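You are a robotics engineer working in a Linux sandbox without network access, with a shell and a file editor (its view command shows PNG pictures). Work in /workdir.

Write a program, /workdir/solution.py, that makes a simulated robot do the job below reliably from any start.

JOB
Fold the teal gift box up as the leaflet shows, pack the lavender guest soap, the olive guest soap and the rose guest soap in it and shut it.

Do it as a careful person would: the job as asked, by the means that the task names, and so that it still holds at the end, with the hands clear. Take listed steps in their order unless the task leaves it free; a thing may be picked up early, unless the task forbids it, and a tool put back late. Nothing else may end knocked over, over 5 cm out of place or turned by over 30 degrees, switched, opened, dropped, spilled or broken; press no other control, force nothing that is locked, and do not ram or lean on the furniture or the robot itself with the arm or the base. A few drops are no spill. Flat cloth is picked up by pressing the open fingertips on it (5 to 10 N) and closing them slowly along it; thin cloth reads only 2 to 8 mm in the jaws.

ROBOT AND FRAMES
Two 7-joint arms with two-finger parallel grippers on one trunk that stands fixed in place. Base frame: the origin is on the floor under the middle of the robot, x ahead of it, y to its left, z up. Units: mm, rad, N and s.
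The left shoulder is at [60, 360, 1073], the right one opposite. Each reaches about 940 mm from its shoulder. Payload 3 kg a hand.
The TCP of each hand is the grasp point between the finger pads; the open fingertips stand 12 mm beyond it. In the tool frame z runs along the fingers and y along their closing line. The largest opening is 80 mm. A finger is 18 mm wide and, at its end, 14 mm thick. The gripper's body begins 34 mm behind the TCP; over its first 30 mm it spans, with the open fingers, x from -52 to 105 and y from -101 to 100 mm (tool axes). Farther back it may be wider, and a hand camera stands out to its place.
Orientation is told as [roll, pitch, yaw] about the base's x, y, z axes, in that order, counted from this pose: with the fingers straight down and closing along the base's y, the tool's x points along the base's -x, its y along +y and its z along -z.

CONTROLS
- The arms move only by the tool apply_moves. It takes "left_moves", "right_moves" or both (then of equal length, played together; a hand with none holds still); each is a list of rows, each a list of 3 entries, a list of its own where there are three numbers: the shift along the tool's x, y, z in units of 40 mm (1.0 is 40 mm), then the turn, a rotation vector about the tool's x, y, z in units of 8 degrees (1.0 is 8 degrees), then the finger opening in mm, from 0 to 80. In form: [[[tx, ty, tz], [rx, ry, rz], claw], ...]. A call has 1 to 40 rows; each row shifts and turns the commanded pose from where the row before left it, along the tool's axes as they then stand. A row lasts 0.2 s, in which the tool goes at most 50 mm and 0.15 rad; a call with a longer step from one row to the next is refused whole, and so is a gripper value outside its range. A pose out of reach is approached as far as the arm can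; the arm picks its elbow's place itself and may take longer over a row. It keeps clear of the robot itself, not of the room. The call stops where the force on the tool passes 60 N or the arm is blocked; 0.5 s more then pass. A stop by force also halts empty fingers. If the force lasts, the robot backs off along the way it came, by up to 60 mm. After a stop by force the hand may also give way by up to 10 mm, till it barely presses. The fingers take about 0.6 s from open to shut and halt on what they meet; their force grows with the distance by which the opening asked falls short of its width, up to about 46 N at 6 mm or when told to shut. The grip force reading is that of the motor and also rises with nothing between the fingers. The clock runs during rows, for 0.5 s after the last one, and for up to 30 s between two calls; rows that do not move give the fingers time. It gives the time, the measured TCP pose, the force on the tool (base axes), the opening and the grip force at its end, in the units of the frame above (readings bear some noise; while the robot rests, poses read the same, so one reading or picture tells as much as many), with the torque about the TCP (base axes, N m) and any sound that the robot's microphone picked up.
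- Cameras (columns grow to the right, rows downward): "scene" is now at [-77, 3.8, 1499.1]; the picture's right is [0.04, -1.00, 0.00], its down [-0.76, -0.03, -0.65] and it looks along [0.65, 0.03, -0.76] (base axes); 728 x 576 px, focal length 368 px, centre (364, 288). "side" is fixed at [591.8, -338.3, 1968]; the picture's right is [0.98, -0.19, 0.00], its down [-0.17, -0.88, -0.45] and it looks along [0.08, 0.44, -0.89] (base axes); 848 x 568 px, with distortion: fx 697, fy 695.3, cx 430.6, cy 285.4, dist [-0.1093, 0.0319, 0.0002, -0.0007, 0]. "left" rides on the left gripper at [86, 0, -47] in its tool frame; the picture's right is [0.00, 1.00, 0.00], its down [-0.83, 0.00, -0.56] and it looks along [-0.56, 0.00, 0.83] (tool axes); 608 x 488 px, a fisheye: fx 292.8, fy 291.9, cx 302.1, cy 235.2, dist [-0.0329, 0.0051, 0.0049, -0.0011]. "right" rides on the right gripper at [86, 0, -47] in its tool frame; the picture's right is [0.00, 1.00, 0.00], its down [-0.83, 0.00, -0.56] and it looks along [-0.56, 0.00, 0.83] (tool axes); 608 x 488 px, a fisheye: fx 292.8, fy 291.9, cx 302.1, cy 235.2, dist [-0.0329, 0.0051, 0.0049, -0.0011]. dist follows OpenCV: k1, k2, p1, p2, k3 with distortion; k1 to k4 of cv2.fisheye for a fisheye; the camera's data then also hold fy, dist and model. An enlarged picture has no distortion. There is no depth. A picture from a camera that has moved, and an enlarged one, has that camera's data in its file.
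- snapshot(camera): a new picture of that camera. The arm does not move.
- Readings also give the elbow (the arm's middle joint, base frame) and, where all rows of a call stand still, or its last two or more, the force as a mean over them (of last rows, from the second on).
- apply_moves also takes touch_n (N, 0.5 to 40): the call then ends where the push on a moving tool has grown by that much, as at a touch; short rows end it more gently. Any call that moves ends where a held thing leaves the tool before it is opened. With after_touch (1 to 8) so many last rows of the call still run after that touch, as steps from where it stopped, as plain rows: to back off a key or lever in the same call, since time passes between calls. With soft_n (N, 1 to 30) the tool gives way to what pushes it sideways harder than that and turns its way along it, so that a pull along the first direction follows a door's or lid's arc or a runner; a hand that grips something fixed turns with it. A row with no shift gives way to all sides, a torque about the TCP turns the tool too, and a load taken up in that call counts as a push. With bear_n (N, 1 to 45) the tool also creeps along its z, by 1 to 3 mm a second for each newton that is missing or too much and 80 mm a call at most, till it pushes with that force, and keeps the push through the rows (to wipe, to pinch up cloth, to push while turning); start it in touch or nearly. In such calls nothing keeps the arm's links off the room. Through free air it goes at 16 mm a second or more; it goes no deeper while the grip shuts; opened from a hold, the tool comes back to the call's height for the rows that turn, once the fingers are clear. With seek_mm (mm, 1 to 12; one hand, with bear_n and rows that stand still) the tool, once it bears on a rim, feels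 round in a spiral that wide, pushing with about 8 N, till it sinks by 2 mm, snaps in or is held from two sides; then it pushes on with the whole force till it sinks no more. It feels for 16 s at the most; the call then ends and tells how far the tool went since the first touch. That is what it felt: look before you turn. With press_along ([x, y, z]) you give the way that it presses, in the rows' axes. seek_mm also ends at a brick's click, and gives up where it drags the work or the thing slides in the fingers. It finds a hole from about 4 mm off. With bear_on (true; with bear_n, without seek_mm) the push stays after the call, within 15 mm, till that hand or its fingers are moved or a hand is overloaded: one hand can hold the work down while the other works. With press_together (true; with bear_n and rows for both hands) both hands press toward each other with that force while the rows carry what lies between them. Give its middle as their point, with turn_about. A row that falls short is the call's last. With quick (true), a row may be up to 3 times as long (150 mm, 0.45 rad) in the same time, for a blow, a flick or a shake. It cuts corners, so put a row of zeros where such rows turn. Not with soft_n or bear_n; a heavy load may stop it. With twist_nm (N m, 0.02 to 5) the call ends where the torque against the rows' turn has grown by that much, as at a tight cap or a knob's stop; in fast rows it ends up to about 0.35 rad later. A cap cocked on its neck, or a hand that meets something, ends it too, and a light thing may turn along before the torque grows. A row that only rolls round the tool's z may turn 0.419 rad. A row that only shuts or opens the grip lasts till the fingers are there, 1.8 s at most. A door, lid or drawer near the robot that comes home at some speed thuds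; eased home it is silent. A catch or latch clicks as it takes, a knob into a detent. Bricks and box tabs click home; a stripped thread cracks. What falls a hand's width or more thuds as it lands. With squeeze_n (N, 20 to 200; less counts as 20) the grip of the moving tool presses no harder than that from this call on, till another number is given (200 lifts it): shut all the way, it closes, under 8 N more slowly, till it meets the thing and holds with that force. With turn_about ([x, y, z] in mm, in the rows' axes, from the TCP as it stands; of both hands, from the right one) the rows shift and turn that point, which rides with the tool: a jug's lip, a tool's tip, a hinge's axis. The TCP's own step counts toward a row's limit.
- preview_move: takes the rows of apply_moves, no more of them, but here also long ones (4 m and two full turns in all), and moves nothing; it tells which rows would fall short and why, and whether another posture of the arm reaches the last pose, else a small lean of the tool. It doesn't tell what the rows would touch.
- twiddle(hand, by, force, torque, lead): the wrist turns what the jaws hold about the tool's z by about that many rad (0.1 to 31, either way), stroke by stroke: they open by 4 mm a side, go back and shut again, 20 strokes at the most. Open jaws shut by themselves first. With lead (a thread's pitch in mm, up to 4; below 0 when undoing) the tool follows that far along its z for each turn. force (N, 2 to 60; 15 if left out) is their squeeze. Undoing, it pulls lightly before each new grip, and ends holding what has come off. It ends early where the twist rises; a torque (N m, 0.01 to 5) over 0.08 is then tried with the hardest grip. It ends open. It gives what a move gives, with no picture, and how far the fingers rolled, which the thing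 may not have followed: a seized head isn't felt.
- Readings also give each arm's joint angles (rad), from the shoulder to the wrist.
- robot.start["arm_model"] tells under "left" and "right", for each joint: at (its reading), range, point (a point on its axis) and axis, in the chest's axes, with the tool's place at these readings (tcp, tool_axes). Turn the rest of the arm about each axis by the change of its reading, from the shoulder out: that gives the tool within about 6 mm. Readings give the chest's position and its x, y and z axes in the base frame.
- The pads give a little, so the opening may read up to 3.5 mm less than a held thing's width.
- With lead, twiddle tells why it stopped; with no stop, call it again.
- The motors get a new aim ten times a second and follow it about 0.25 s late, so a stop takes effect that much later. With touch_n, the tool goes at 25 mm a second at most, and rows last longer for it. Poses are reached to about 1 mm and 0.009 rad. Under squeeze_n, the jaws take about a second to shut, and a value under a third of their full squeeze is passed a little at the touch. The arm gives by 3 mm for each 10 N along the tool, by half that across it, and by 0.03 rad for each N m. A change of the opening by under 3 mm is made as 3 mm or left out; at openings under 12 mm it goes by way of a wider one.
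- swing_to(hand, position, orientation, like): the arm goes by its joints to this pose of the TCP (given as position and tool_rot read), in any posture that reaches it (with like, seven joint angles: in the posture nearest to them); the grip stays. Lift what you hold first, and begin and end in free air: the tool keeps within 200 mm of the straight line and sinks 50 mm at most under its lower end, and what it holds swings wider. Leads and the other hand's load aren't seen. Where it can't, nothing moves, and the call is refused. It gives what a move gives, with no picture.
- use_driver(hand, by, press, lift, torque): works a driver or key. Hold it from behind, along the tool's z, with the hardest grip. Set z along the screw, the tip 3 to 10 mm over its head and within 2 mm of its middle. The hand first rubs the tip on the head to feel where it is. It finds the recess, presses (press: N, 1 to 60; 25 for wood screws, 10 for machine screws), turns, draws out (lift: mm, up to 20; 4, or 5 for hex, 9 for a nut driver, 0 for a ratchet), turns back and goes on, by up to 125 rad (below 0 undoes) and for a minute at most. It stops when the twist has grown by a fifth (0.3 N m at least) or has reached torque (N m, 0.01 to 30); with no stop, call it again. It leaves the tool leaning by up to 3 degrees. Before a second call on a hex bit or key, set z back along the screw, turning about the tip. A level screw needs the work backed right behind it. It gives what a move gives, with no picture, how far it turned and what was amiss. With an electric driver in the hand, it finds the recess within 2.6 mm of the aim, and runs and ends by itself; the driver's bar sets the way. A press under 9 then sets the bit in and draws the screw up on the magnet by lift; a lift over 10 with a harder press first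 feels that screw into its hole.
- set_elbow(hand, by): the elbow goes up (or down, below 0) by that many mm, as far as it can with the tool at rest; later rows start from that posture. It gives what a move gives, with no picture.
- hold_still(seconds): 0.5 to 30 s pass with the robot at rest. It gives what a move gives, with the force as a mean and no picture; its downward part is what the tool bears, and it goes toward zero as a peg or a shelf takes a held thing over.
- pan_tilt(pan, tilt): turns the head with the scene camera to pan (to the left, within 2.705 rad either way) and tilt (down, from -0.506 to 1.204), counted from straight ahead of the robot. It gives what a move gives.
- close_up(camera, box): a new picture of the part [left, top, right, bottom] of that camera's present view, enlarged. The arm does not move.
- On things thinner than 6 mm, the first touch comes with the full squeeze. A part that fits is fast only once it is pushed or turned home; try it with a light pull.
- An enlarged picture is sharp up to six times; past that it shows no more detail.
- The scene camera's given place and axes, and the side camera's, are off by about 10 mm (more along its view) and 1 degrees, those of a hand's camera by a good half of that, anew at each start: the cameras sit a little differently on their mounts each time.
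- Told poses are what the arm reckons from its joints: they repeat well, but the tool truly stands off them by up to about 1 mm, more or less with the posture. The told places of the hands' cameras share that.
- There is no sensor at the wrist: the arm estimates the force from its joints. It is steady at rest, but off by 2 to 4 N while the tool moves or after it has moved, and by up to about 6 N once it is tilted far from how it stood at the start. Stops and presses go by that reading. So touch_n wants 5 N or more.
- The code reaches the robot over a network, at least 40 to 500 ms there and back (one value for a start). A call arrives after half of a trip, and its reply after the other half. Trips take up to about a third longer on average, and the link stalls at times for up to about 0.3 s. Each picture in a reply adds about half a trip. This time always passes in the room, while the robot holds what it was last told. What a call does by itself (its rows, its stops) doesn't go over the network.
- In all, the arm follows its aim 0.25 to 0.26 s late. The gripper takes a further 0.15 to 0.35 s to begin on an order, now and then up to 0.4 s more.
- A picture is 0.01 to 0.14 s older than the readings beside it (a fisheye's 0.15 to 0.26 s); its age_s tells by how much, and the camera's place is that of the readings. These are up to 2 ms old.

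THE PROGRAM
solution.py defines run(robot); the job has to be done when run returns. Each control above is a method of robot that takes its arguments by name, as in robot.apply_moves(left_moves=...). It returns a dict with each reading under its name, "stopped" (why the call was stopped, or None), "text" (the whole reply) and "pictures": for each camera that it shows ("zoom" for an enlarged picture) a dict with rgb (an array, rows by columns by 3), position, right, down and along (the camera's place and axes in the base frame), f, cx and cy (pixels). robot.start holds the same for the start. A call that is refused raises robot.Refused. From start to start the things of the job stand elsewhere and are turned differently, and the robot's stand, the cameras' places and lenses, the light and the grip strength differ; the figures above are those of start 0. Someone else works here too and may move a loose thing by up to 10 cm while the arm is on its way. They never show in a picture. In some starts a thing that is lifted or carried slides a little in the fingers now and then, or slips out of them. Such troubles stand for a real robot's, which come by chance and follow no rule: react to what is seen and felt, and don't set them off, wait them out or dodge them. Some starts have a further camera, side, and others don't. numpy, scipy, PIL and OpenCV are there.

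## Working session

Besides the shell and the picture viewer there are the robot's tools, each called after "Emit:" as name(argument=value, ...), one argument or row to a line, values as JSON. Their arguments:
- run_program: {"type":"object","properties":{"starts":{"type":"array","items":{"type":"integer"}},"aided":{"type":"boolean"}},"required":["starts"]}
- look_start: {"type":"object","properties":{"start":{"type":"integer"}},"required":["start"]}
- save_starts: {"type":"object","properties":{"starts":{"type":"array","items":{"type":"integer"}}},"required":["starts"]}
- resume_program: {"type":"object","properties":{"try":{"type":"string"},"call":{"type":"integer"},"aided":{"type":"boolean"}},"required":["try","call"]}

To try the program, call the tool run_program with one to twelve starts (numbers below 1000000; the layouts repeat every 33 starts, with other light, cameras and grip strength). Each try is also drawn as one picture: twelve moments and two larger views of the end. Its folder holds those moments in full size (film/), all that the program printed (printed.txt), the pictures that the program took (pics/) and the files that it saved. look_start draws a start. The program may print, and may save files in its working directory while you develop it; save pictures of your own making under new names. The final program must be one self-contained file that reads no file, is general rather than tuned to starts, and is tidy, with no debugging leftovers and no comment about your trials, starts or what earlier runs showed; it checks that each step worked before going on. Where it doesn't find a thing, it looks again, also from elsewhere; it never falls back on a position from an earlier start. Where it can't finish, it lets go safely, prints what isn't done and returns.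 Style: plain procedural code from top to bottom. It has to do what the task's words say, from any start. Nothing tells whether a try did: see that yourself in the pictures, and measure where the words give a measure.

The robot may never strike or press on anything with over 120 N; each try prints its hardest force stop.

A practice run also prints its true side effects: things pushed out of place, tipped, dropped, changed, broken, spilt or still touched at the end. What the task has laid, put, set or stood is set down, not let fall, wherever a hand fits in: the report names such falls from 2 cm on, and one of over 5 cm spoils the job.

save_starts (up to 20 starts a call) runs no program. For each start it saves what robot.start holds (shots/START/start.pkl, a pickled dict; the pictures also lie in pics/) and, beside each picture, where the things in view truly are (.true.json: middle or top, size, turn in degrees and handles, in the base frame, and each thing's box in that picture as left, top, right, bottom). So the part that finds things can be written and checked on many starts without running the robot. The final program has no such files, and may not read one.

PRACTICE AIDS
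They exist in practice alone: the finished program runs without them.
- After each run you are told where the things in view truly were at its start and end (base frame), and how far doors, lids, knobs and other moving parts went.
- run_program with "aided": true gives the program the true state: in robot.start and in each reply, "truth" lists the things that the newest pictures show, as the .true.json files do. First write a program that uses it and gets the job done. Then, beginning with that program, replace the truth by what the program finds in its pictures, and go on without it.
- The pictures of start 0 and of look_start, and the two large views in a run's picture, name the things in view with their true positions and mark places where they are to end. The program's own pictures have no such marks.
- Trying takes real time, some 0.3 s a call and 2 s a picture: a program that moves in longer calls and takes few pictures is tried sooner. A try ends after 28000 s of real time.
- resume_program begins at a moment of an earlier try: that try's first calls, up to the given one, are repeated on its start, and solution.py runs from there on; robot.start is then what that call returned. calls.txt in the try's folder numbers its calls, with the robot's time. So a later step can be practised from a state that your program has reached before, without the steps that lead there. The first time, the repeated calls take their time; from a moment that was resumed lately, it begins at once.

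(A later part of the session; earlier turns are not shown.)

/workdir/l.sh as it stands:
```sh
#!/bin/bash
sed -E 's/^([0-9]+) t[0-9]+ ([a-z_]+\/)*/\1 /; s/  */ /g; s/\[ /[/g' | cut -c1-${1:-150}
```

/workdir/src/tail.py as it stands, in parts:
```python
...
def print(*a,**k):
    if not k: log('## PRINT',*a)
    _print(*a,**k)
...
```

```bash
cd /workdir; for s in 47 3 7; do echo == $s; awk '/## done 6/{f=1} f' runs/045_start$s/log.txt | ./l.sh 170 | head -48; done
```

```text
== 47
## done 6 fold_ears 139 t365
140 travel L [-5.9 94.9 13.8] F [1 0 -1] g80.0
141 touch_down L [-6.4 95.8 4.8] F [-1 0 -1] g80.0 touch
142 bear L [-6.3 95.9 4.4] F [-6 -5 25] g80.0
143 travel R [51.9 -183. 7.6] F [-2 0 0] g0.0
144 come_down R [51.3 -182.9 1.1] F [-3 -1 3] g0.0 touch
145 come_down R [52.9 -183.9 1.6] F [-3 -1 1] g0.0
146 bear R [53.8 -176.2 2. ] F [-1 -10 2] g0.0 box=(610,9,742,-74,0)
147 lift_edge R [54. -146.2 50.8] F [2 -6 4] g0.0 WT=48 IW=16
148 lift_edge R [52.3 -190.1 30.3] F [-1 0 1] g0.0 WT=20 IW=2
149 roll_front R [65. -206.3 5.6] F [0 0 -1] g35.9
150 roll_front R [66. -151.6 48.3] F [0 -5 2] g35.7 FW=4 WT=61 IW=14
151 roll_front R [66.2 -45.6 47. ] F [0 -6 2] g35.7 LS=87 RS=87 RFE=124 FW=92 WT=80 IW=8
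152 roll_front R [66.8 -45.3 50.3] F [0 -2 4] g35.9 touch RFE=112 WT=78
153 roll_front R [66.8 -46.9 45.4] F [1 -2 4] g36.1 RFE=97 FW=88 WT=85
154 roll_front R [64.6 -44.8 31.9] F [0 -2 9] g35.9 LS=90 RS=90 RFE=90 FW=91 WT=98 IW=32
155 roll_front R [64.4 -46.5 20.8] F [-1 1 2] g27.4 STOP:nd): the held thing left the tool; the commanded pose is now the measured one IW=53
## PRINT roll_front: the right hand did not get where it was sent (stopped in row 5 (right hand): the held thing left the tool; the commanded pose is now the measured one
156 let_go R [72.4 -46.6 64. ] F [-1 -2 0] g26.8 LS=83 RS=83 RFE=88 FW=75 WT=66 IW=29
157 rise R [72.7 -46.5 119. ] F [-1 0 0] g27.0 LS=78 RS=79 RFE=78 FW=50 WT=56 IW=26
158 let_go L [-14.3 95.4 33.8] F [-1 0 -2] g80.0 box=(607,11,742,-74,0)
159 rise L [-14.4 95.2 120.4] F [0 -1 1] g80.0
160 rise L [-14.2 95.2 127.3] F [0 -1 1] g80.0 LFE=78
161 rise R [72.6 -46.4 128.1] F [-1 0 0] g27.0
162 park swing left [-2.4 1.3 2.2 2.7 -0.9 1.6 0.4]
163 park swing right [0.2 -0.9 0. 2.7 0. 1.3 0.3]
164 close_up
## look 0.91/0.90 164 t431 [607. 10. -74.] err [0.1 -0.6 0.2 -0.1] FW=90/50 WT=90/56 IW=90/26
165 travel L [-8.5 97.2 10.2] F [-1 -3 0] g80.0
166 touch_down L [-8.8 97.7 5. ] F [-1 0 1] g80.0 touch
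167 bear L [-8.6 98.1 4.5] F [-5 -4 25] g80.0
168 travel R [66.6 -236.5 30.2] F [0 0 1] g35.9
169 roll_front R [65.2 -206.2 5.5] F [-1 0 0] g35.9
170 roll_front R [66. -150.6 47. ] F [-2 -2 -2] g35.9
171 roll_front R [66.4 -49. 50.6] F [-1 -3 1] g35.7 touch LS=83 RS=83 RFE=106 FW=90 WT=62 IW=24 box=(611,10,742,-73,0)
172 roll_front R [66.5 -48.3 49.8] F [-1 -4 2] g35.7 touch LS=85 RS=85 RFE=97 IW=30
173 roll_front R [66.1 -45.9 46.5] F [0 -2 4] g35.9 RFE=94 FW=85 WT=68 IW=32
174 roll_front R [66.4 -45.1 30.3] F [-1 -2 4] g35.7 LS=90 RS=90 RFE=90 FW=89 WT=95 IW=41
175 roll_front R [65.9 -47.8 17.1] F [0 1 6] g27.0 WT=98 IW=59
176 rise L [-9.7 97.1 9.4] F [0 -1 -2] g80.0 box=(608,9,742,-74,0)
177 rise L [-9.1 97.6 100.9] F [-1 -1 -2] g80.0 LFE=90
178 roll_front R [65.8 -49. 13.1] F [-2 -3 6] g27.7 IW=61
179 roll_front R [66.2 -57.6 14.4] F [0 0 0] g8.9 RS=88 WT=68 IW=112 box=(610,9,749,-74,6)
180 roll_front R [66.3 -58. 14.7] F [-1 0 -1] g8.9 LS=88 box=(608,8,743,-74,0)
181 rise L [-9.3 97.6 106.9] F [1 -1 -1] g80.0
182 travel L [-23.1 28.3 107.2] F [1 0 -2] g0.0 SHORT:row 3 (row 3: the arm would meet the other arm; short by 24.0 mm and 0.017 rad)
## PRINT roll_front: the left hand did not get where it was sent (it fell short)
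183 grip R [66. -58. 15.3] F [1 1 2] g29.1 IW=90 box=(604,7,742,-75,0)
== 3
## done 6 fold_ears 136 t379
137 travel L [-7.2 99.6 12.9] F [1 -1 0] g80.0
138 touch_down L [-7.3 99.4 5.8] F [1 -1 0] g80.0 touch
139 bear L [-7.1 99.6 5.3] F [-5 -6 25] g80.0
140 travel R [53.4 -184.3 7.1] F [-3 -3 1] g0.0
141 come_down R [53.3 -184.2 -4.3] F [-2 -2 2] g0.0
142 come_down R [53.3 -183.1 2.2] F [-3 -3 1] g0.0
143 bear R [53.4 -177.7 1.9] F [-2 -12 3] g0.0 box=(501,-16,750,-81,0)
144 lift_edge R [53.7 -150.2 49.9] F [1 -7 5] g0.0 WT=44 IW=15
145 lift_edge R [52.9 -190.6 30.8] F [-3 -2 0] g0.0 WT=18 IW=0
146 roll_front R [65.6 -205.6 4.5] F [-2 -3 0] g36.0
147 roll_front R [65.6 -152.1 48.3] F [-3 -5 2] g35.6 FW=7 WT=60 IW=12
148 roll_front R [66.2 -46.9 48. ] F [-1 -4 3] g35.9 LS=84 RS=84 RFE=127 FW=89 WT=80 IW=6
149 roll_front R [66.2 -45.1 50.9] F [-1 -6 6] g35.7 touch LS=86 RFE=121 FW=92
150 roll_front R [66.4 -46. 45.1] F [-1 -4 6] g36.2 LS=88 RS=88 RFE=104 FW=89 WT=85
151 roll_front R [65.9 -43.9 31. ] F [-1 -3 7] g35.9 LS=90 RS=91 RFE=92 FW=91 WT=98 IW=30
152 roll_front R [66. -47.3 17. ] F [-2 -1 0] g27.5 STOP:nd): the held thing left the tool; the commanded pose is now the measured one RFE=90 IW=54
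## PRINT roll_front: the right hand did not get where it was sent (stopped in row 5 (right hand): the held thing left the tool; the commanded pose is now the measured one
153 let_go R [73.9 -47.8 61.2] F [-3 -3 2] g26.8 LS=84 RS=84 RFE=88 FW=77 WT=67 IW=30
154 rise R [74.1 -47.7 119.6] F [-2 -3 -1] g26.9 LS=80 RS=79 RFE=78 FW=50 WT=56 IW=26
155 let_go L [-15.5 99.4 36.4] F [1 -1 -1] g80.0 box=(500,-14,750,-81,0)
156 rise L [-15.8 99. 121. ] F [1 -1 -2] g80.0
157 rise L [-15.9 99.2 126.1] F [1 -1 -1] g80.0
158 rise R [74. -47.4 127.2] F [-2 -3 -2] g26.9
159 park swing left [-2.6 1.1 2.3 2.7 -0.7 1.4 0.2] LFE=79
160 park swing right [0.2 -0.9 0. 2.7 0. 1.3 0.3]
161 close_up
## look 0.92/0.92 161 t449 [500. -14. -81.] err [-0.3 0.1 -0.9 -0.3] FW=50/50 WT=90/56 IW=90/26
162 travel L [-7.3 96.9 11.3] F [0 -2 0] g80.0
163 touch_down L [-8. 97.6 5.6] F [0 -1 0] g80.0 touch
164 bear L [-7.8 97.8 5.1] F [-7 -8 26] g79.8
165 travel R [66.5 -237. 30.4] F [-3 0 1] g35.9
166 roll_front R [65.6 -206.7 4.8] F [-2 -4 -2] g35.9
167 roll_front R [66.1 -150.6 48.1] F [-4 -1 -2] g35.9
168 roll_front R [66.3 -63. 48.1] F [1 -4 6] g35.9 touch LS=82 RS=81 RFE=111 FW=91 WT=60 IW=19 box=(506,-16,750,-80,0)
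169 roll_front R [66.2 -60.4 50.2] F [0 -3 4] g35.9 touch
170 roll_front R [66.1 -48.7 47.4] F [-2 -11 8] g35.4 LS=85 RS=85 RFE=108 WT=62 IW=29
171 roll_front R [66.2 -47.9 49.7] F [-2 -3 4] g35.9 touch RFE=95 FW=88
172 roll_front R [66. -46.5 46.1] F [0 -3 5] g36.1 FW=82 WT=68 IW=34
173 roll_front R [66. -45.2 29.7] F [-4 -4 6] g35.9 LS=90 RS=90 RFE=90 FW=88 WT=94 IW=45
174 roll_front R [66.2 -48.3 17.6] F [-1 -1 11] g27.4 WT=98 IW=61
175 rise L [-8.4 97.9 11.8] F [0 0 -2] g80.0 IW=59 box=(501,-16,750,-80,0)
176 rise L [-8.5 97.7 100.2] F [2 -1 0] g80.0 LFE=90
177 roll_front R [66. -49.8 12.4] F [-1 -3 4] g28.1 IW=62
178 roll_front R [66.5 -58.2 14.1] F [0 -2 2] g9.1 RS=88 FW=90 WT=66 IW=114 box=(502,-18,757,-81,6)
179 roll_front R [65.5 -57.6 15. ] F [-2 -3 1] g9.0 LS=88 box=(502,-17,752,-82,0)
180 rise L [-8.7 97.9 107.1] F [0 -1 -1] g80.0
181 travel L [-22.4 30.5 106.9] F [1 0 0] g0.0 SHORT:row 3 (row 3: the arm would meet the other arm; short by 26.0 mm and 0.017 rad)
== 7
## done 6 fold_ears 187 t454
188 travel L [-8.8 98.1 10.6] F [-2 1 2] g79.9
189 touch_down L [-9.5 98. 4.8] F [-2 1 3] g79.9 touch
190 bear L [-9.3 98.4 4.4] F [-5 -4 24] g79.9
191 travel R [53.2 -185.9 6.4] F [0 -2 0] g0.0
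192 come_down R [53.3 -186. -4.2] F [0 -3 0] g0.0
193 come_down R [52.9 -182.6 1.9] F [0 -3 -1] g0.0
194 bear R [53.3 -175.7 -0.3] F [3 -9 1] g0.0 RFE=72 box=(529,279,750,-76,0)
195 lift_edge R [53.3 -146.6 49.7] F [0 -7 2] g0.0 RFE=67 WT=44 IW=17
196 lift_edge R [53.2 -189.9 31.4] F [0 0 -1] g0.0 WT=18 IW=4
197 roll_front R [64.8 -206.4 5.5] F [0 -3 -2] g35.9
198 roll_front R [66.3 -151.3 48.3] F [0 -6 1] g35.4 FW=6 WT=58 IW=16
199 roll_front R [65.6 -46.2 49. ] F [-1 -7 5] g37.0 LS=82 RS=81 RFE=124 FW=85 WT=79 IW=10
200 roll_front R [65.2 -41.5 49.6] F [0 -4 5] g36.2 touch LS=88 RS=88 RFE=109 FW=91 WT=82
201 roll_front R [66. -47. 45.] F [-2 -2 4] g36.5 RFE=91 FW=85 WT=85
202 roll_front R [66.3 -43.6 31.7] F [0 -2 6] g36.2 LS=90 RS=90 FW=88 WT=98 IW=30
203 roll_front R [66.3 -47.5 17.4] F [-1 3 1] g27.5 STOP:nd): the held thing left the tool; the commanded pose is now the measured one FW=90 IW=55
## PRINT roll_front: the right hand did not get where it was sent (stopped in row 5 (right hand): the held thing left the tool; the commanded pose is now the measured one
204 let_go R [73.5 -48.1 61. ] F [-3 -1 -1] g25.9 LS=84 RS=84 RFE=88 FW=77 WT=66 IW=30
205 rise R [74.4 -47.6 119.5] F [-2 -1 0] g25.9 LS=78 RS=77 RFE=76 FW=49 WT=55 IW=26
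206 let_go L [-17.6 98.2 37.8] F [0 2 1] g79.9 box=(526,279,750,-76,0)
207 rise L [-17. 97.4 120.4] F [-1 -1 -1] g79.9
208 rise L [-17.2 97.5 126.2] F [-2 0 -1] g79.9
209 rise R [74.4 -47. 127. ] F [1 -2 -2] g25.9
210 park swing left [-2.6 1.1 2.3 2.7 -0.7 1.4 0.2] LFE=77
211 park swing right [0.2 -0.9 0. 2.7 0. 1.3 0.3]
212 close_up
## look 0.84/0.80 212 t514 [525. 279. -77.] err [-1.5 0.4 -0.1 -0.6] FW=85/49 WT=90/55 IW=90/26
213 travel L [-8.7 97. 11. ] F [-1 2 2] g79.9
214 touch_down L [-9.2 97.7 5. ] F [0 2 2] g79.9 touch
215 bear L [-9. 98.2 4.5] F [-4 -4 25] g79.9
216 travel R [65.1 -237.8 30.4] F [0 -1 0] g35.9
217 roll_front R [66.1 -205.6 5.5] F [0 -3 0] g35.9
218 roll_front R [65.8 -150.6 48.1] F [0 -2 0] g35.9
219 roll_front R [65.3 -47.8 48.6] F [0 -7 5] g35.9 LS=82 RS=82 RFE=120 FW=93 WT=59 IW=23
220 roll_front R [65.4 -46. 52.6] F [0 0 3] g36.2 touch RFE=113 FW=90 IW=27 box=(529,278,750,-76,0)
221 roll_front R [64.8 -47.1 57.2] F [3 -7 24] g35.4 RFE=92 FW=84 WT=54
222 roll_front R [64.7 -41.8 50.1] F [3 -6 38] g36.5 LS=86 RS=86 FW=87 WT=68 IW=36
223 roll_front R [67. -48.7 28.1] F [-2 1 7] g36.7 LS=90 RS=90 RFE=89 FW=84 IW=65
224 roll_front R [66.7 -46.7 26.8] F [0 -1 0] g36.2 FW=87 WT=86 IW=55
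225 roll_front R [66. -48.6 15.9] F [1 1 3] g27.8 FW=89 WT=94 IW=63
226 rise L [-9. 97.3 13.6] F [-1 3 0] g79.9 IW=60 box=(527,277,750,-77,0)
227 rise L [-9.5 97.8 100.3] F [0 1 1] g79.9 LFE=90
228 roll_front R [65.6 -50.6 12.5] F [0 0 0] g27.0 WT=96 IW=62
229 roll_front R [65.9 -57.6 16.3] F [-1 -3 -1] g9.2 RS=88 WT=70 IW=110 box=(527,277,758,-77,6)
230 roll_front R [65.7 -58.7 15.7] F [0 0 -1] g9.2 LS=88 box=(525,277,752,-76,0)
231 rise L [-9.4 97.6 106.4] F [0 3 0] g79.9
232 travel L [-40. -58.1 62.7] F [-2 0 3] g0.0
```

```bash
cd /workdir && for s in 47 3; do echo == $s; awk '/## done 6/{f=1} f' runs/045_start$s/log.txt | ./l.sh 170 | sed -n '46,60p'; done; echo == 7;  awk '/## done 6/{f=1} f' runs/045_start7/log.txt | ./l.sh 170 | sed -n '48,60p'; grep -E '^(180|181|182) ' runs/045_start47/text.txt | cut -c1-900;  grep -E '^(232) ' runs/045_start7/text.txt | cut -c1-900
```

```text
== 47
182 travel L [-23.1 28.3 107.2] F [1 0 -2] g0.0 SHORT:row 3 (row 3: the arm would meet the other arm; short by 24.0 mm and 0.017 rad)
## PRINT roll_front: the left hand did not get where it was sent (it fell short)
183 grip R [66. -58. 15.3] F [1 1 2] g29.1 IW=90 box=(604,7,742,-75,0)
184 let_go R [73.9 -58.2 58.9] F [-1 -1 0] g29.3 IW=82 box=(600,-4,771,-74,8)
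185 rise R [73.5 -58.5 119.9] F [-1 -1 -1] g29.3 box=(600,-13,812,-73,22)
186 let_go L [-28.9 28. 151.8] F [-1 0 -1] g0.0 FW=87
187 rise R [73.7 -58.7 126.8] F [-1 -1 -1] g29.3 box=(600,-14,817,-73,23)
188 park swing left [-2.4 1.2 2.3 2.7 -0.8 1.5 0.4]
189 park swing right [0.2 -0.9 0. 2.7 0. 1.3 0.3] WT=64 IW=80 box=(352,-310,1010,-175,57)
190 close_up
## look 0.00/0.00 190 t493 [607. 10. -74.] err [255.1 320.4 -267.8 100.9] LS=73/88 RS=73/88 LFE=75/89 RFE=75/89 FW=90/87 WT=90/64 IW=90/80
191 close_up
## look 0.00/0.00 191 t493 [607. 10. -74.] err [255.1 319.4 -267.8 100.9] LS=73/88 RS=73/88 LFE=75/89 RFE=75/89 LBE=87/87 RBE=87/88 FW=90/87 WT=90/64 IW=90/80
192 snapshot
193 travel R [192.7 -188.8 229. ] F [-2 0 1] g80.0 HEARD thud box=(470,-117,14,89,6)
== 3
179 roll_front R [65.5 -57.6 15. ] F [-2 -3 1] g9.0 LS=88 box=(502,-17,752,-82,0)
180 rise L [-8.7 97.9 107.1] F [0 -1 -1] g80.0
181 travel L [-22.4 30.5 106.9] F [1 0 0] g0.0 SHORT:row 3 (row 3: the arm would meet the other arm; short by 26.0 mm and 0.017 rad)
## PRINT roll_front: the left hand did not get where it was sent (it fell short)
182 let_go L [-22.5 30.4 106.9] F [1 0 0] g0.0 SHORT:row 1 (row 1: the arm would meet the other arm; short by 9.0 mm and 0.0 rad)
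183 rise L [-22.5 30.4 106.9] F [1 0 0] g0.0 SHORT:row 1 (row 1: the arm would meet the other arm; short by 13.0 mm and 0.0 rad)
184 grip R [65.4 -57.2 15.5] F [-2 -2 2] g29.1 FW=88 IW=91 box=(497,-18,750,-82,0)
185 let_go R [73. -57.7 59.5] F [-3 -2 0] g29.3 IW=84 box=(492,-28,779,-81,8)
186 rise R [73.4 -57.5 119.9] F [-3 -4 -2] g29.3 IW=82 box=(488,-34,822,-80,19)
187 rise L [-22.5 29.9 127.2] F [0 -1 -2] g0.0
188 rise R [73.2 -57.6 127.7] F [-2 -4 -2] g29.3 box=(487,-34,828,-80,20)
189 park swing left [-2.6 1.1 2.3 2.7 -0.7 1.4 0.2]
190 park swing right [0.3 -0.9 0. 2.7 0. 1.3 0.3] FW=86 WT=64 IW=78 box=(337,-301,1007,-171,66) lave=(588,-347,769,91,0)
191 close_up box=(339,-301,1007,-171,65)
## look 0.00/0.00 191 t522 [500. -14. -81.] err [160.7 287.1 -257.9 89.7] LS=73/88 RS=73/88 LFE=75/89 RFE=75/89 FW=90/86 WT=90/64 IW=90/78
== 7
232 travel L [-40. -58.1 62.7] F [-2 0 3] g0.0
233 touch_down L [-39.3 -58.4 54.3] F [-1 1 2] g0.0 touch box=(526,277,750,-76,0)
234 bear L [-39. -57.7 53.1] F [-3 -3 29] g0.0 WT=72 IW=108
235 roll_front R [66.8 -57.5 12.9] F [-1 -1 3] g9.5 HEARD click, click WT=80 IW=101
236 grip R [66.9 -57.2 12.8] F [-2 -2 3] g9.5
237 grip R [66.9 -57.5 12.1] F [-2 -1 0] g30.5 WT=88 IW=91
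238 rise R [66.7 -56.6 99.4] F [0 -1 1] g30.5
239 rise L [-39.6 -57.7 61.7] F [0 2 2] g0.0
240 rise L [-40. -57.7 127. ] F [0 1 0] g0.0
241 rise R [66.9 -57.3 126.8] F [0 -1 -1] g30.5
242 park swing left [-2.6 1.1 2.3 2.7 -0.7 1.4 0.2]
243 park swing right [0.2 -0.9 0. 2.7 0. 1.3 0.3]
244 close_up
180 ['left_joint angles: [-0.461, 1.293, 1.251, 1.559, -1.223, 1.101, -0.304]', 'left_elbow: [373.0, 427.8, 1135.0]', 'right_joint angles: [0.815, 0.658, -0.298, 2.03, 0.724, 0.538, -1.908]', 'right_elbow: [253.1, -191.1, 1275.0]', "right joints allow a turn about the tool's z of: [4.189, -2.793]"]
181 ['left_joint angles: [-0.463, 1.285, 1.257, 1.56, -1.215, 1.108, -0.304]', 'left_elbow: [373.0, 427.9, 1137.9]', 'right_joint angles: [0.813, 0.658, -0.298, 2.03, 0.724, 0.539, -1.908]', 'right_elbow: [253.1, -191.1, 1275.0]', "left joints allow a turn about the tool's z of: [3.316, -2.443]"]
182 ['left_joint angles: [-0.55, 1.208, 1.278, 1.805, -1.239, 1.089, -0.159]', 'left_elbow: [360.1, 451.0, 1163.0]', 'left hand out of reach, approached as far as the arm can: row 3 (row 3: the arm would meet the other arm; short by 24.0 mm and 0.017 rad)', 'right_joint angles: [0.815, 0.658, -0.298, 2.03, 0.724, 0.538, -1.908]', 'right_elbow: [253.1, -191.1, 1275.0]', "left joints allow a turn about the tool's z of: [2.269, 0.0]"]
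232 ['left_joint angles: [-1.421, 0.801, 1.29, 2.613, -1.265, 0.712, -0.401]', 'left_elbow: [175.1, 588.1, 1275.9]', 'right_joint angles: [0.66, 0.867, 0.272, 1.634, -0.117, 0.562, -0.885]', 'right_elbow: [277.0, -163.0, 1217.0]', "left joints allow a turn about the tool's z of: [3.316, -1.396]"]
```

```bash
cd /workdir && awk '/## done 6/{f=1} f' runs/045_start0/log.txt | ./l.sh 170 | grep -v -E 'park|close_up' | head -170
```

```text
## done 6 fold_ears 155 t404
156 travel L [-6.6 95.7 11. ] F [-2 1 -1] g80.0
157 touch_down L [-7.1 96. 5.4] F [-3 1 1] g80.0 touch
158 bear L [-6.5 97.6 5.1] F [-3 0 24] g80.0 box=(546,244,744,-91,0)
159 travel R [53.8 -184.4 6.2] F [1 0 0] g0.0
160 come_down R [53.6 -184.5 -4.8] F [1 0 0] g0.0
161 come_down R [52.9 -183.7 1. ] F [1 0 1] g0.0
162 bear R [53.4 -171.9 0.6] F [3 -10 1] g0.0 RFE=71 box=(550,245,744,-91,0)
163 lift_edge R [53.2 -141.3 51.2] F [4 -6 5] g0.0 RFE=66 WT=48 IW=18
164 lift_edge R [52.6 -188.3 30.3] F [1 0 0] g0.0 WT=21 IW=5
165 roll_front R [65.6 -206.2 5.8] F [1 1 0] g35.8 box=(548,244,744,-91,0)
166 roll_front R [66.6 -152. 49. ] F [2 -3 3] g35.5 WT=60 IW=16
167 roll_front R [65.6 -47. 49.3] F [0 -2 6] g36.8 LS=83 RS=83 RFE=122 FW=83 WT=82 IW=10
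168 roll_front R [65.3 -41.2 46. ] F [3 1 3] g36.2 touch LS=89 RS=89 RFE=90 FW=90 WT=90 IW=12
169 roll_front R [65. -48.6 46.2] F [1 0 3] g36.2 FW=83 WT=87
170 roll_front R [66. -43.7 31.3] F [0 3 5] g36.2 FW=88 WT=97 IW=33
171 roll_front R [67.2 -47.3 15.8] F [0 3 3] g25.6 FW=90 IW=58
172 rise L [-6.8 95.7 12.3] F [-3 1 -1] g80.0 box=(546,244,744,-91,0)
173 rise L [-7.3 96.1 100.2] F [0 1 -1] g80.0 LFE=90
174 roll_front R [66. -51.1 11.7] F [1 0 1] g26.9 FW=88 WT=83 IW=78 box=(548,243,744,-93,0)
175 roll_front R [65.3 -57.8 16.4] F [0 0 0] g9.0 FW=90 WT=68 IW=112 box=(546,245,754,-91,6)
176 roll_front R [66.1 -58.3 14.4] F [1 0 0] g9.0 box=(544,245,746,-91,0)
177 rise L [-7.4 95.8 107.4] F [-1 2 -2] g80.0
178 travel L [-39.8 -58.7 61.4] F [0 2 0] g0.0
179 touch_down L [-39.8 -57.8 54.8] F [-2 3 1] g0.0 touch
180 bear L [-38.8 -56.8 53.8] F [-4 -2 30] g0.0 box=(545,244,744,-91,0)
181 roll_front R [66.8 -57.8 12.2] F [0 3 -2] g9.3 WT=75 IW=105
182 grip R [66.9 -57.9 12.1] F [0 2 -2] g9.3 HEARD click, click WT=82 IW=98
183 grip R [67.1 -57.7 12.9] F [2 1 1] g30.4 WT=89 IW=90
184 rise R [66.8 -57.8 99.9] F [0 1 0] g30.4
185 rise L [-39.8 -58.2 60. ] F [-1 1 -3] g0.0 box=(543,245,744,-91,0)
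186 rise L [-39.4 -57.5 127.3] F [-1 0 -3] g0.0
187 rise R [66.6 -56.5 126.7] F [1 0 0] g30.4
## look 0.89/0.92 190 t487 [543. 246. -92.] err [-0.1 1.1 0. -0.5] LS=73/89 RS=73/89 LFE=75/90 RFE=75/90 FW=90/89 WT=90/90 IW=90/89
## done 7 roll_front 190 t487
191 travel L [2.1 -58.5 70.8] F [-1 1 0] g40.0
192 take_tray L [-0.1 -57.8 29.5] F [-1 1 0] g40.0
193 grip L [-0.4 -57.8 29.5] F [-2 1 0] g9.6
194 carry_tray L [-0.7 -58.2 30. ] F [0 1 -2] g9.6 box=(580,140,744,10,0)
195 grip L [-0.7 -58.1 30.1] F [0 1 -2] g39.4
196 leave_tray L [-0.2 -57.8 74.9] F [0 0 -2] g39.4
197 rise L [0.4 -57.6 121.1] F [1 1 -2] g39.4
## look 0.99/0.99 199 t511 [581. 140. 10.] err [1.4 0.3 0. 0. ] 
## done 8 bring_tray 199 t511
200 travel L [-1.9 -58. 69.1] F [1 0 -1] g39.4
201 take_tray L [0.1 -57.9 29.8] F [1 2 -1] g39.4
202 grip L [0. -58. 30.] F [1 2 -1] g9.6 IW=92
203 carry_tray L [-0.1 94.6 121.9] F [5 0 8] g9.6 LBE=90 RBE=90 BW=91 box=(569,204,806,10,91)
204 wait
205 carry_tray L [-0.7 -6.6 102.2] F [1 1 0] g9.6 LBE=86 RBE=87 BW=43 box=(577,158,785,10,41)
206 carry_tray L [-0.1 -7.4 104.2] F [-1 -1 1] g9.6 box=(734,247,786,100,43)
207 grip L [0.3 -7.5 104.3] F [0 -1 0] g39.7 WT=87
208 leave_tray L [0.5 23.2 136.1] F [0 -3 -1] g39.7
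209 rise L [0.1 23. 191.5] F [1 -2 -2] g39.7
## look 0.88/0.87 tip42 211 t551 [750. 252. 101.] err [0.4 2.1 -0.3 0.6] 
## done 9 fold_back_wall 211 t551
212 travel R [-65.4 195.8 13.3] F [-1 0 -1] g20.5
213 touch_down R [-65.8 195.9 6.2] F [-1 0 0] g20.5 touch
214 bear R [-65.1 194.9 5.7] F [-4 7 24] g20.5
215 travel L [150.4 189.2 6.8] F [1 -2 -1] g0.0
216 come_down L [150.4 189.6 0.6] F [1 -1 0] g0.0 touch
217 come_down L [151.6 188.8 1. ] F [2 -2 -1] g0.0
218 bear L [145.3 189. 1.3] F [12 1 -2] g0.0 box=(736,248,786,100,43)
219 lift_edge L [132.6 188.2 30.4] F [9 0 1] g0.0 RW=48
220 lift_edge L [156.8 189.2 30.4] F [0 -2 -1] g0.0 RW=20
221 fold_panel L [153.4 188.9 2.1] F [2 -1 -2] g0.0
222 fold_panel L [73.2 188.7 9.5] F [7 -1 5] g0.0 RW=169
223 wait
224 rise L [72. 188.7 28.4] F [2 -1 -1] g0.0 RW=141
225 rise L [71.7 188.7 100. ] F [2 -1 -2] g0.0 RW=100
226 rise L [71.6 189.1 191.7] F [1 -2 -4] g0.0
227 rise R [-66. 196.5 12.1] F [-1 0 0] g20.5
228 rise R [-66.9 196.3 191.3] F [-4 0 -2] g20.5
## look 0.87/0.86 tip42 231 t606 [751. 252. 101.] err [0.1 2.1 -0.3 0.5] RW=99/100
## done 10 fold_wing 231 t606
232 travel L [66.7 197.2 10.2] F [2 -3 0] g19.8
233 touch_down L [66.6 196.8 5.5] F [2 0 2] g19.8 touch box=(733,256,786,100,43)
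234 bear L [66.5 196.8 5. ] F [5 5 25] g19.8
235 travel R [-149.6 189.3 7.8] F [0 0 0] g0.0
236 come_down R [-150.4 190.1 1.4] F [0 -2 0] g0.0 touch
237 come_down R [-151. 189.1 2.3] F [-1 0 0] g0.0
238 bear R [-135.2 188.6 2. ] F [-13 0 3] g0.0
239 lift_edge R [-155.7 188.9 30.3] F [-1 -1 -1] g0.0
240 fold_panel R [-152. 189.5 2.6] F [-1 -1 1] g0.0
241 fold_panel R [-73.2 188.3 8.3] F [-3 -1 2] g0.0
242 wait
243 rise R [-71.8 188.6 98.4] F [0 0 0] g0.0
244 rise L [66.7 196.9 14.9] F [2 -1 -2] g19.8
245 rise L [66.3 196.2 192.1] F [1 -2 -1] g19.8
246 rise R [-73.2 188.2 190.9] F [-4 -1 -2] g0.0
## look 0.44/0.84 tip42 249 t656 [749. 263. 101.] err [0.3 2.9 -0.3 0.8] LW=5/1
## PRINT fold_wing: the left wing did not stay folded
## look 0.85/0.83 tip42 250 t656 [749. 263. 101.] err [0.3 2.9 -0.3 0.8] 
251 travel L [68. 196.3 10.9] F [1 -1 -2] g19.8 box=(731,263,786,98,43)
252 touch_down L [68. 195.7 5.2] F [1 -1 0] g19.8 touch
253 bear L [68. 195.7 4.8] F [5 5 23] g19.8
254 travel R [-151.2 189.5 7.3] F [0 0 0] g0.0
255 come_down R [-150.9 189.8 1.3] F [-2 0 0] g0.0 touch
256 come_down R [-150.9 189.1 1.7] F [-1 -1 0] g0.0
257 bear R [-133.2 187.8 2.3] F [-12 2 2] g0.0
258 lift_edge R [-156.1 189.2 29.5] F [-1 0 0] g0.0
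259 fold_panel R [-153.1 189.2 2. ] F [-1 0 0] g0.0
260 fold_panel R [-72.3 188.7 8. ] F [-3 -1 0] g0.0
261 wait
262 rise R [-70.8 188.7 100. ] F [-1 1 0] g0.0
263 rise L [68.4 196.3 15. ] F [0 -2 -2] g19.8
264 rise L [68.1 196.2 191.7] F [2 -2 -3] g19.8
265 rise R [-71.6 188. 191.2] F [-3 -1 -1] g0.0
## look 0.31/0.80 tip42 268 t709 [746. 270. 99.] err [0.2 4.8 -0.3 1.3] LW=5/1
## PRINT fold_wing: the left wing did not stay folded
## look 0.80/0.79 tip42 269 t709 [746. 270. 99.] err [0.3 4.8 -0.3 1.3] 
270 travel L [67. 196.3 10.9] F [0 -2 0] g19.8
271 touch_down L [67.9 195.9 5.5] F [0 -2 0] g19.8 touch RW=98
272 bear L [67.7 195.9 4.9] F [4 3 23] g19.8
273 travel R [-152.8 187.3 7. ] F [-1 -1 1] g0.0
274 come_down R [-153.7 187.7 1.3] F [0 0 3] g0.0 touch
275 come_down R [-150.7 189.2 1.9] F [-1 0 -1] g0.0
276 bear R [-143.2 188.3 1.2] F [-12 1 1] g0.0
277 lift_edge R [-129.5 187.4 31.1] F [-7 0 3] g0.0 LW=49 box=(731,265,786,98,43)
278 lift_edge R [-155.1 189.6 31. ] F [0 -2 -1] g0.0 LW=21
279 fold_panel R [-152.9 188.6 2.3] F [0 0 1] g0.0
280 fold_panel R [-72.3 189.2 9.4] F [-4 0 2] g0.0 LW=170
281 wait
282 rise R [-71.8 190. 97.6] F [-1 -1 -1] g0.0 LW=100
283 rise L [67.7 196.2 15.6] F [1 1 -4] g19.8
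284 rise L [67.2 195.9 191.4] F [0 -1 -1] g19.8
285 rise R [-72.5 189.1 190.6] F [-3 -1 0] g0.0
## look 0.77/0.77 tip42 288 t764 [747. 272. 99.] err [0.1 5. -0.3 1. ] LW=99/100
## done 11 fold_wing 288 t764
289 travel L [11. 148.4 12.4] F [2 -1 -1] g35.8
290 touch_down L [11.1 148.4 5. ] F [2 -1 -1] g35.8 touch
291 bear L [11.2 148.6 4.4] F [7 7 28] g35.8
292 travel R [-60.2 282.4 6.1] F [-1 -1 1] g0.0
293 come_down R [-60.6 282.6 1.3] F [0 -1 1] g0.0 touch
294 come_down R [-59.5 282.2 1.8] F [0 -1 0] g0.0
295 bear R [-59.5 275.2 2.5] F [-5 14 7] g0.0
296 lift_edge R [-60.1 262.5 30.2] F [-6 9 3] g0.0 FL=45 box=(733,266,786,98,43)
297 lift_edge R [-60.9 286.7 29.5] F [-1 0 0] g0.0 FL=18
298 fold_panel R [-59.4 283.3 2.1] F [1 1 0] g0.0
299 fold_panel R [-60. 222. 30.] F [-2 2 5] g0.0 FL=118
300 wait
301 rise R [-60.6 222.9 96.3] F [0 0 0] g0.0 FL=64
302 rise L [11.3 148.8 10.5] F [1 -1 -2] g35.8
303 rise L [11.6 148.4 192.6] F [2 -2 -2] g35.8
304 rise R [-60.3 222.3 191.6] F [0 0 0] g0.0
## look 0.79/0.78 tip42 307 t812 [749. 273. 99.] err [0.7 5. -0.3 1.3] FL=70/64
## done 12 fold_flap 307 t812
308 travel L [0.7 19.5 131.6] F [2 -2 -1] g40.0
309 take_tray L [-0.6 -6.9 102.9] F [0 -1 1] g40.0
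310 grip L [-0.5 -6.9 103.1] F [0 -1 1] g9.6 box=(731,265,786,99,42)
311 carry_tray L [0.4 -6.8 103.8] F [4 0 0] g9.6 IW=94 box=(573,156,786,10,43)
312 carry_tray L [-1.2 -22.5 91.7] F [2 4 2] g9.6 SHORT:row 3 (row 3: joint 5, 6 at its end (1 is at the shoulder); short by 6.0 mm and 0.052 rad) box=(572,150,778,10,34)
## PRINT stand_tray: the left hand did not get where it was sent (it fell short)
313 grip L [-1.3 -22.4 91.7] F [1 3 0] g29.4 box=(571,157,785,10,42)
314 let_go L [-2.6 -12.2 105.1] F [5 2 -1] g29.4 SHORT:row 3 (row 3: joint 5, 6 at its end (1 is at the shoulder); short by 10.0 mm and 0.017 rad)
315 rise L [-4.1 -12.1 119.2] F [2 2 -1] g29.4 box=(572,148,785,10,42)
316 rise L [-4.1 -12.1 119. ] F [2 2 -1] g29.4 SHORT:row 1 (row 1: joint 5, 6 at its end (1 is at the shoulder); short by 21.0 mm and 0.017 rad)
## look 0.25/0.53 318 t838 [580. 140. 10.] err [-3. 13. -41. -5.] BW=42/42
## look 0.47/0.34 319 t838 [580. 140. 10.] err [-3. 13. -41. -5.] LS=90/89 RS=90/89 LFE=90/90 RFE=90/90 LBE=90/86 RBE=90/87 FW=90/89 WT=90/86 IW=90/94 BW=42/42 LW=99/100 
320 snapshot
## look 0.41/0.59 321 t838 [536. 259. -164.] err [-46.7 132.4 -41. -179. ] LS=90/89 RS=90/89 LFE=90/90 RFE=90/90 LBE=90/86 RBE=90/87 FW=90/89 WT=90/86 IW=90/94 BW=42/42 L
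322 travel R [189.4 451. 231.4] F [-1 1 0] g80.0
323 snapshot
## look 0.22/0.32 325 t854 [540. 242. -180.] err [-43.5 114.5 -41. 165. ] LS=90/89 RS=90/89 LFE=90/90 RFE=90/90 LBE=90/86 RBE=90/87 FW=90/89 WT=90/86 IW=90/94 BW=42/42 LW
326 travel L [-37.4 149.8 228.6] F [-1 0 -1] g80.0
327 snapshot
## look 0.56/0.58 329 t869 [536. 265. -164.] err [-47. 138.3 -41. -179. ] LS=90/89 RS=90/89 LFE=90/90 RFE=90/90 LBE=90/86 RBE=90/87 FW=90/89 WT=90/86 IW=90/94 BW=42/42 LW
330 travel L [-3.9 -88.6 229.9] F [1 -3 -2] g80.0
331 snapshot
## look 0.40/0.34 333 t879 [536. 279. -164.] err [-46.6 151.8 -41. -179. ] LS=90/89 RS=90/89 LFE=90/90 RFE=90/90 LBE=90/86 RBE=90/87 FW=90/89 WT=90/86 IW=90/94 BW=42/42 L
```

```bash
cd /workdir && for d in runs/0[234]*; do n=$(grep -c SHORT $d/log.txt 2>/dev/null); [ "$n" != "0" -a -n "$n" ] && { echo "== $d $n"; grep SHORT $d/log.txt | cut -c1-210 | sed -E 's/ F \[[^]]*\]//; s/  */ /g; s/\(1 is at the shoulder\)//' | head -3; }; done; python - <<'F'
import pickle,numpy as np
s=pickle.load(open('/workdir/shots/0/start.pkl','rb'))
m=s['arm_model']
print(m.keys()); 
for k,v in m['left'].items(): print(k,v)
F
```

```text
== runs/032_start0 41
1 t2 L [348.6 329.8 227.2] g80.0 SHORT LS=0 LFE=0 LBE=0 FW=0 WT=0 IW=0 BW=0 LW=0 box=(627,318,744,-25,0) lave=(842,-42,763,80,0) oliv=(772,-26,763,77,0) rose=(702,-10,763,74,0)
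2 t4 R [ 308. -509.7 249.6] g80.0 SHORT
3 t6 survey/park/travel L [349.8 509.8 199.9] g80.0 SHORT LID=0
== runs/032_start18 109
1 t2 L [349.5 381.9 236.7] g80.1 SHORT LS=0 LFE=0 LBE=0 FW=0 WT=0 IW=0 BW=0 LID=0 LW=0 FL=0 box=(519,292,750,-7,0) lave=(468,-38,769,-84,0) oliv=(540,-35,769,-87,0) rose=(612,-31,769,-90,0) soap=(540
2 t5 R [ 308.4 -209.9 228.9] g80.1 SHORT
3 t7 survey/park/travel L [349.8 509.1 199.8] g80.1 SHORT RBE=0 RW=0
== runs/032_start37 54
1 t2 L [340.5 286. 230.1] g80.1 SHORT RS=0 RFE=0 RBE=0 FW=0 WT=0 LID=0 RW=0 FL=0 box=(683,279,736,-175,0) lave=(886,-60,755,107,0) oliv=(816,-77,755,104,0) rose=(746,-95,755,101,0) soap=(816,-77,
2 t4 R [ 338.9 -281.3 227.4] g80.1 SHORT
3 t6 survey/park/travel L [350.8 509.6 200.3] g80.1 SHORT IW=0
== runs/032_start7 96
1 t3 L [345.5 409.9 227.7] g79.9 SHORT LS=0 LBE=0 BW=0 LID=0 LW=0 FL=0 box=(696,344,750,43,0) lave=(761,-45,769,19,0) oliv=(741,25,769,16,0) rose=(721,94,769,13,0)
2 t4 R [ 314.9 -498.6 247. ] g79.9 SHORT
3 t6 survey/park/travel L [351. 510.2 200.5] g79.9 SHORT RW=0
== runs/039_start47 1
106 t281 fold_ears/look/box_is_seen/park/rise L [-64.1 -40.6 111.8] g80.0 SHORT:row 2 (row 2: the arm would meet the other arm; short by 12.0 mm and 0.0 rad)
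== runs/042_start4 2
340 t855 pack_soap/travel R [ 140.6 -114.1 86.4] g60.0 SHORT:row 11 (row 11: the arm is stretched; short by 8.0 mm and 0.105 rad) lave=(771,-7,821,27,0)
341 t856 let_go R [ 138.5 -114.7 67.2] g60.0 SHORT:row 5 (row 5: the arm is stretched; short by 5.0 mm and 0.0 rad) lave=(770,-8,802,27,0)
== runs/045_start0 3
312 t828 stand_tray/carry_tray L [ -1.2 -22.5 91.7] g9.6 SHORT:row 3 (row 3: joint 5, 6 at its end ; short by 6.0 mm and 0.052 rad) box=(572,150,778,10,34)
314 t831 let_go L [ -2.6 -12.2 105.1] g29.4 SHORT:row 3 (row 3: joint 5, 6 at its end ; short by 10.0 mm and 0.017 rad)
316 t834 look/box_is_seen/box_is_seen/park/rise L [ -4.1 -12.1 119. ] g29.4 SHORT:row 1 (row 1: joint 5, 6 at its end ; short by 21.0 mm and 0.017 rad)
== runs/045_start3 6
44 t117 fold_side/fold_panel L [-103.6 0.3 39. ] g0.0 SHORT:row 21 (row 21: the arm would meet the other arm; short by 3.0 mm and 0.0 rad) LS=93
104 t292 fold_ears/fold_ear/rise L [-64.4 -41.5 92.2] g80.0 SHORT:row 5 (row 5: the arm would meet the other arm; short by 8.0 mm and 0.0 rad)
105 t294 s/look/box_is_seen/box_is_seen/park/rise L [-64.3 -41.6 93. ] g80.0 SHORT:row 1 (row 1: the arm would meet the other arm; short by 16.0 mm and 0.0 rad)
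== runs/045_start47 3
107 t287 fold_ears/fold_ear/rise L [-63.6 -40.9 94. ] g80.0 SHORT:row 5 (row 5: the arm would meet the other arm; short by 6.0 mm and 0.0 rad)
108 t288 s/look/box_is_seen/box_is_seen/park/rise L [-63.3 -41.2 93.8] g80.0 SHORT:row 1 (row 1: the arm would meet the other arm; short by 16.0 mm and 0.0 rad)
182 t478 roll_front/press_on/travel L [-23.1 28.3 107.2] g0.0 SHORT:row 3 (row 3: the arm would meet the other arm; short by 24.0 mm and 0.017 rad)
dict_keys(['left', 'right'])
at [0.02758, -0.16668, 0.0754, 2.34118, 0.01571, 0.96848, 0.0946]
range [[-2.86234, 2.86234], [-1.72788, 1.72788], [-2.86234, 2.86234], [0.10472, 3.03687], [-2.86234, 2.86234], [-0.57596, 3.12414], [-3.64774, 2.07694]]
point [[60.0, 360.0, 0.0], [60.0, 360.0, 0.0], [7.6, 361.4, 311.6], [88.5, 353.0, 325.3], [449.7, 317.9, 175.1], [449.7, 317.9, 175.1], [537.1, 309.7, 67.9]]
axis [[0.0, 0.0, -1.0], [0.0275, 0.9996, 0.0], [0.1659, -0.0046, -0.9861], [0.1017, 0.9947, 0.0125], [-0.8195, 0.0767, 0.568], [0.0929, 0.9957, -0.0004], [0.0018, 0.0002, 1.0]]
slides [False, False, False, False, False, False, False]
tcp [536.9, 309.7, -32.1]
tool_axes [[-1.0, -0.0016, 0.0018], [-0.0016, 1.0, -0.0002], [-0.0018, -0.0002, -1.0]]
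```

```bash
cd /workdir && ls -d runs/03[3-9]* ; ls runs/*/text.txt; grep -l "meet the other" runs/*/*.txt; grep -h "PRINT" runs/03[3-9]*/log.txt | cut -c1-160; for d in runs/038* runs/039* runs/045*; do echo $d; grep -E "done [2]" $d/log.txt; grep -B1 -E "done 3" $d/log.txt | head -1 | cut -c1-70; done
```

```text
runs/033_start18
runs/033_start47
runs/033_start7
runs/034_start7
runs/035_start7
runs/036_start7
runs/037_start7
runs/038_start4
runs/038_start47
runs/038_start7
runs/039_start4
runs/039_start47
runs/033_start18/text.txt
runs/033_start47/text.txt
runs/033_start7/text.txt
runs/034_start7/text.txt
runs/035_start7/text.txt
runs/036_start7/text.txt
runs/037_start7/text.txt
runs/038_start4/text.txt
runs/038_start47/text.txt
runs/038_start7/text.txt
runs/039_start4/text.txt
runs/039_start47/text.txt
runs/040_start4/text.txt
runs/041_start4/text.txt
runs/042_start4/text.txt
runs/043_start4/text.txt
runs/044_start4/text.txt
runs/045_start0/text.txt
runs/045_start3/text.txt
runs/045_start47/text.txt
runs/045_start7/text.txt
runs/019_start3/log.txt
runs/022_start3/log.txt
runs/038_start4/text.txt
runs/038_start7/text.txt
runs/039_start47/log.txt
runs/039_start47/text.txt
runs/045_start3/log.txt
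runs/045_start3/text.txt
runs/045_start47/log.txt
runs/045_start47/text.txt
## PRINT roll_front: the inner wall does not go down over the ears
## PRINT roll_front: the box is not to be seen as it should be
## PRINT roll_front: the box is not to be seen as it should be
## PRINT roll_front: the box is not to be seen as it should be
## PRINT Not done: rolling the front wall, turning the box, folding the back wall, folding a wing, folding a wing, folding the flap, standing the box on its flo
## PRINT place_blank: the flat box is not where both hands reach it
## PRINT place_blank: the flat box is not where both hands reach it
## PRINT place_blank: the flat box is not where both hands reach it
## PRINT place_blank: the flat box is not where both hands reach it
## PRINT Not done: bringing it within reach, folding the left side, folding the right side, folding the left ears, folding the right ears, rolling the front wal
## PRINT fold_ears: the right hand did not get where it was sent (it fell short)
## PRINT fold_ears: the right hand did not get where it was sent (it fell short)
## PRINT roll_front: the inner wall does not go down over the ears
## PRINT roll_front: the fingers came down on something
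## PRINT roll_front: the fingers did not find the card's edge
## PRINT roll_front: the inner wall does not go down over the ears
## PRINT Not done: rolling the front wall, turning the box, folding the back wall, folding a wing, folding a wing, folding the flap, standing the box on its flo
## PRINT fold_ears: the ear was not drawn in far enough
## PRINT roll_front: the tabs did not click home
## PRINT stand_tray: the fingers did not get the front wall
## PRINT stand_tray: the box is not to be seen as it should be
## PRINT stand_tray: the box is not to be seen as it should be
## PRINT stand_tray: the box is not to be seen as it should be
## PRINT Not done: standing the box on its floor, packing the lavender soap, packing the olive soap, packing the rose soap, shutting the lid
## PRINT stand_tray: the fingers did not get the front wall
## PRINT stand_tray: the box is not to be seen as it should be
## PRINT stand_tray: the box is not to be seen as it should be
## PRINT stand_tray: the box is not to be seen as it should be
## PRINT Not done: standing the box on its floor, packing the lavender soap, packing the olive soap, packing the rose soap, shutting the lid
runs/038_start4
## done 2 place_blank 92 t208
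## look 1.00 left side 112 t261 [603. 215. -97.] err [0.5 0.4 0.3 0. ]
runs/038_start47
runs/038_start7
## done 2 place_blank 110 t240
## look 1.00 left side 130 t292 [522. 283. -77.] err [ 0.7 -0.9 -0.4 -
runs/039_start4
## done 2 place_blank 73 t180
## look 1.00 left side 91 t230 [576. 188. -96.] err [ 1.3 -0.9  0.1 -0
runs/039_start47
## done 2 place_blank 49 t120
## look 1.00 left side 67 t173 [606.   8. -75.] err [0.7 0.6 0.  0.1] 
runs/045_start0
## done 2 place_blank 65 t165
## look 1.00/1.00 84 t216 [545. 245. -91.] err [0.1 0.2 0.  0.3] LS=78
runs/045_start3
## done 2 place_blank 33 t84
## look 0.99/0.99 65 t176 [498. -15. -82.] err [-0.6 -0.3 -0.9  0.5] L
runs/045_start47
## done 2 place_blank 49 t121
## look 1.00/1.00 68 t176 [607.  11. -74.] err [0.6 0.6 0.2 0.5] LS=78
runs/045_start7
## done 2 place_blank 97 t229
## look 0.99/0.99 116 t279 [525. 277. -76.] err [ 1.  -1.1 -0.1 -0.2] 
```

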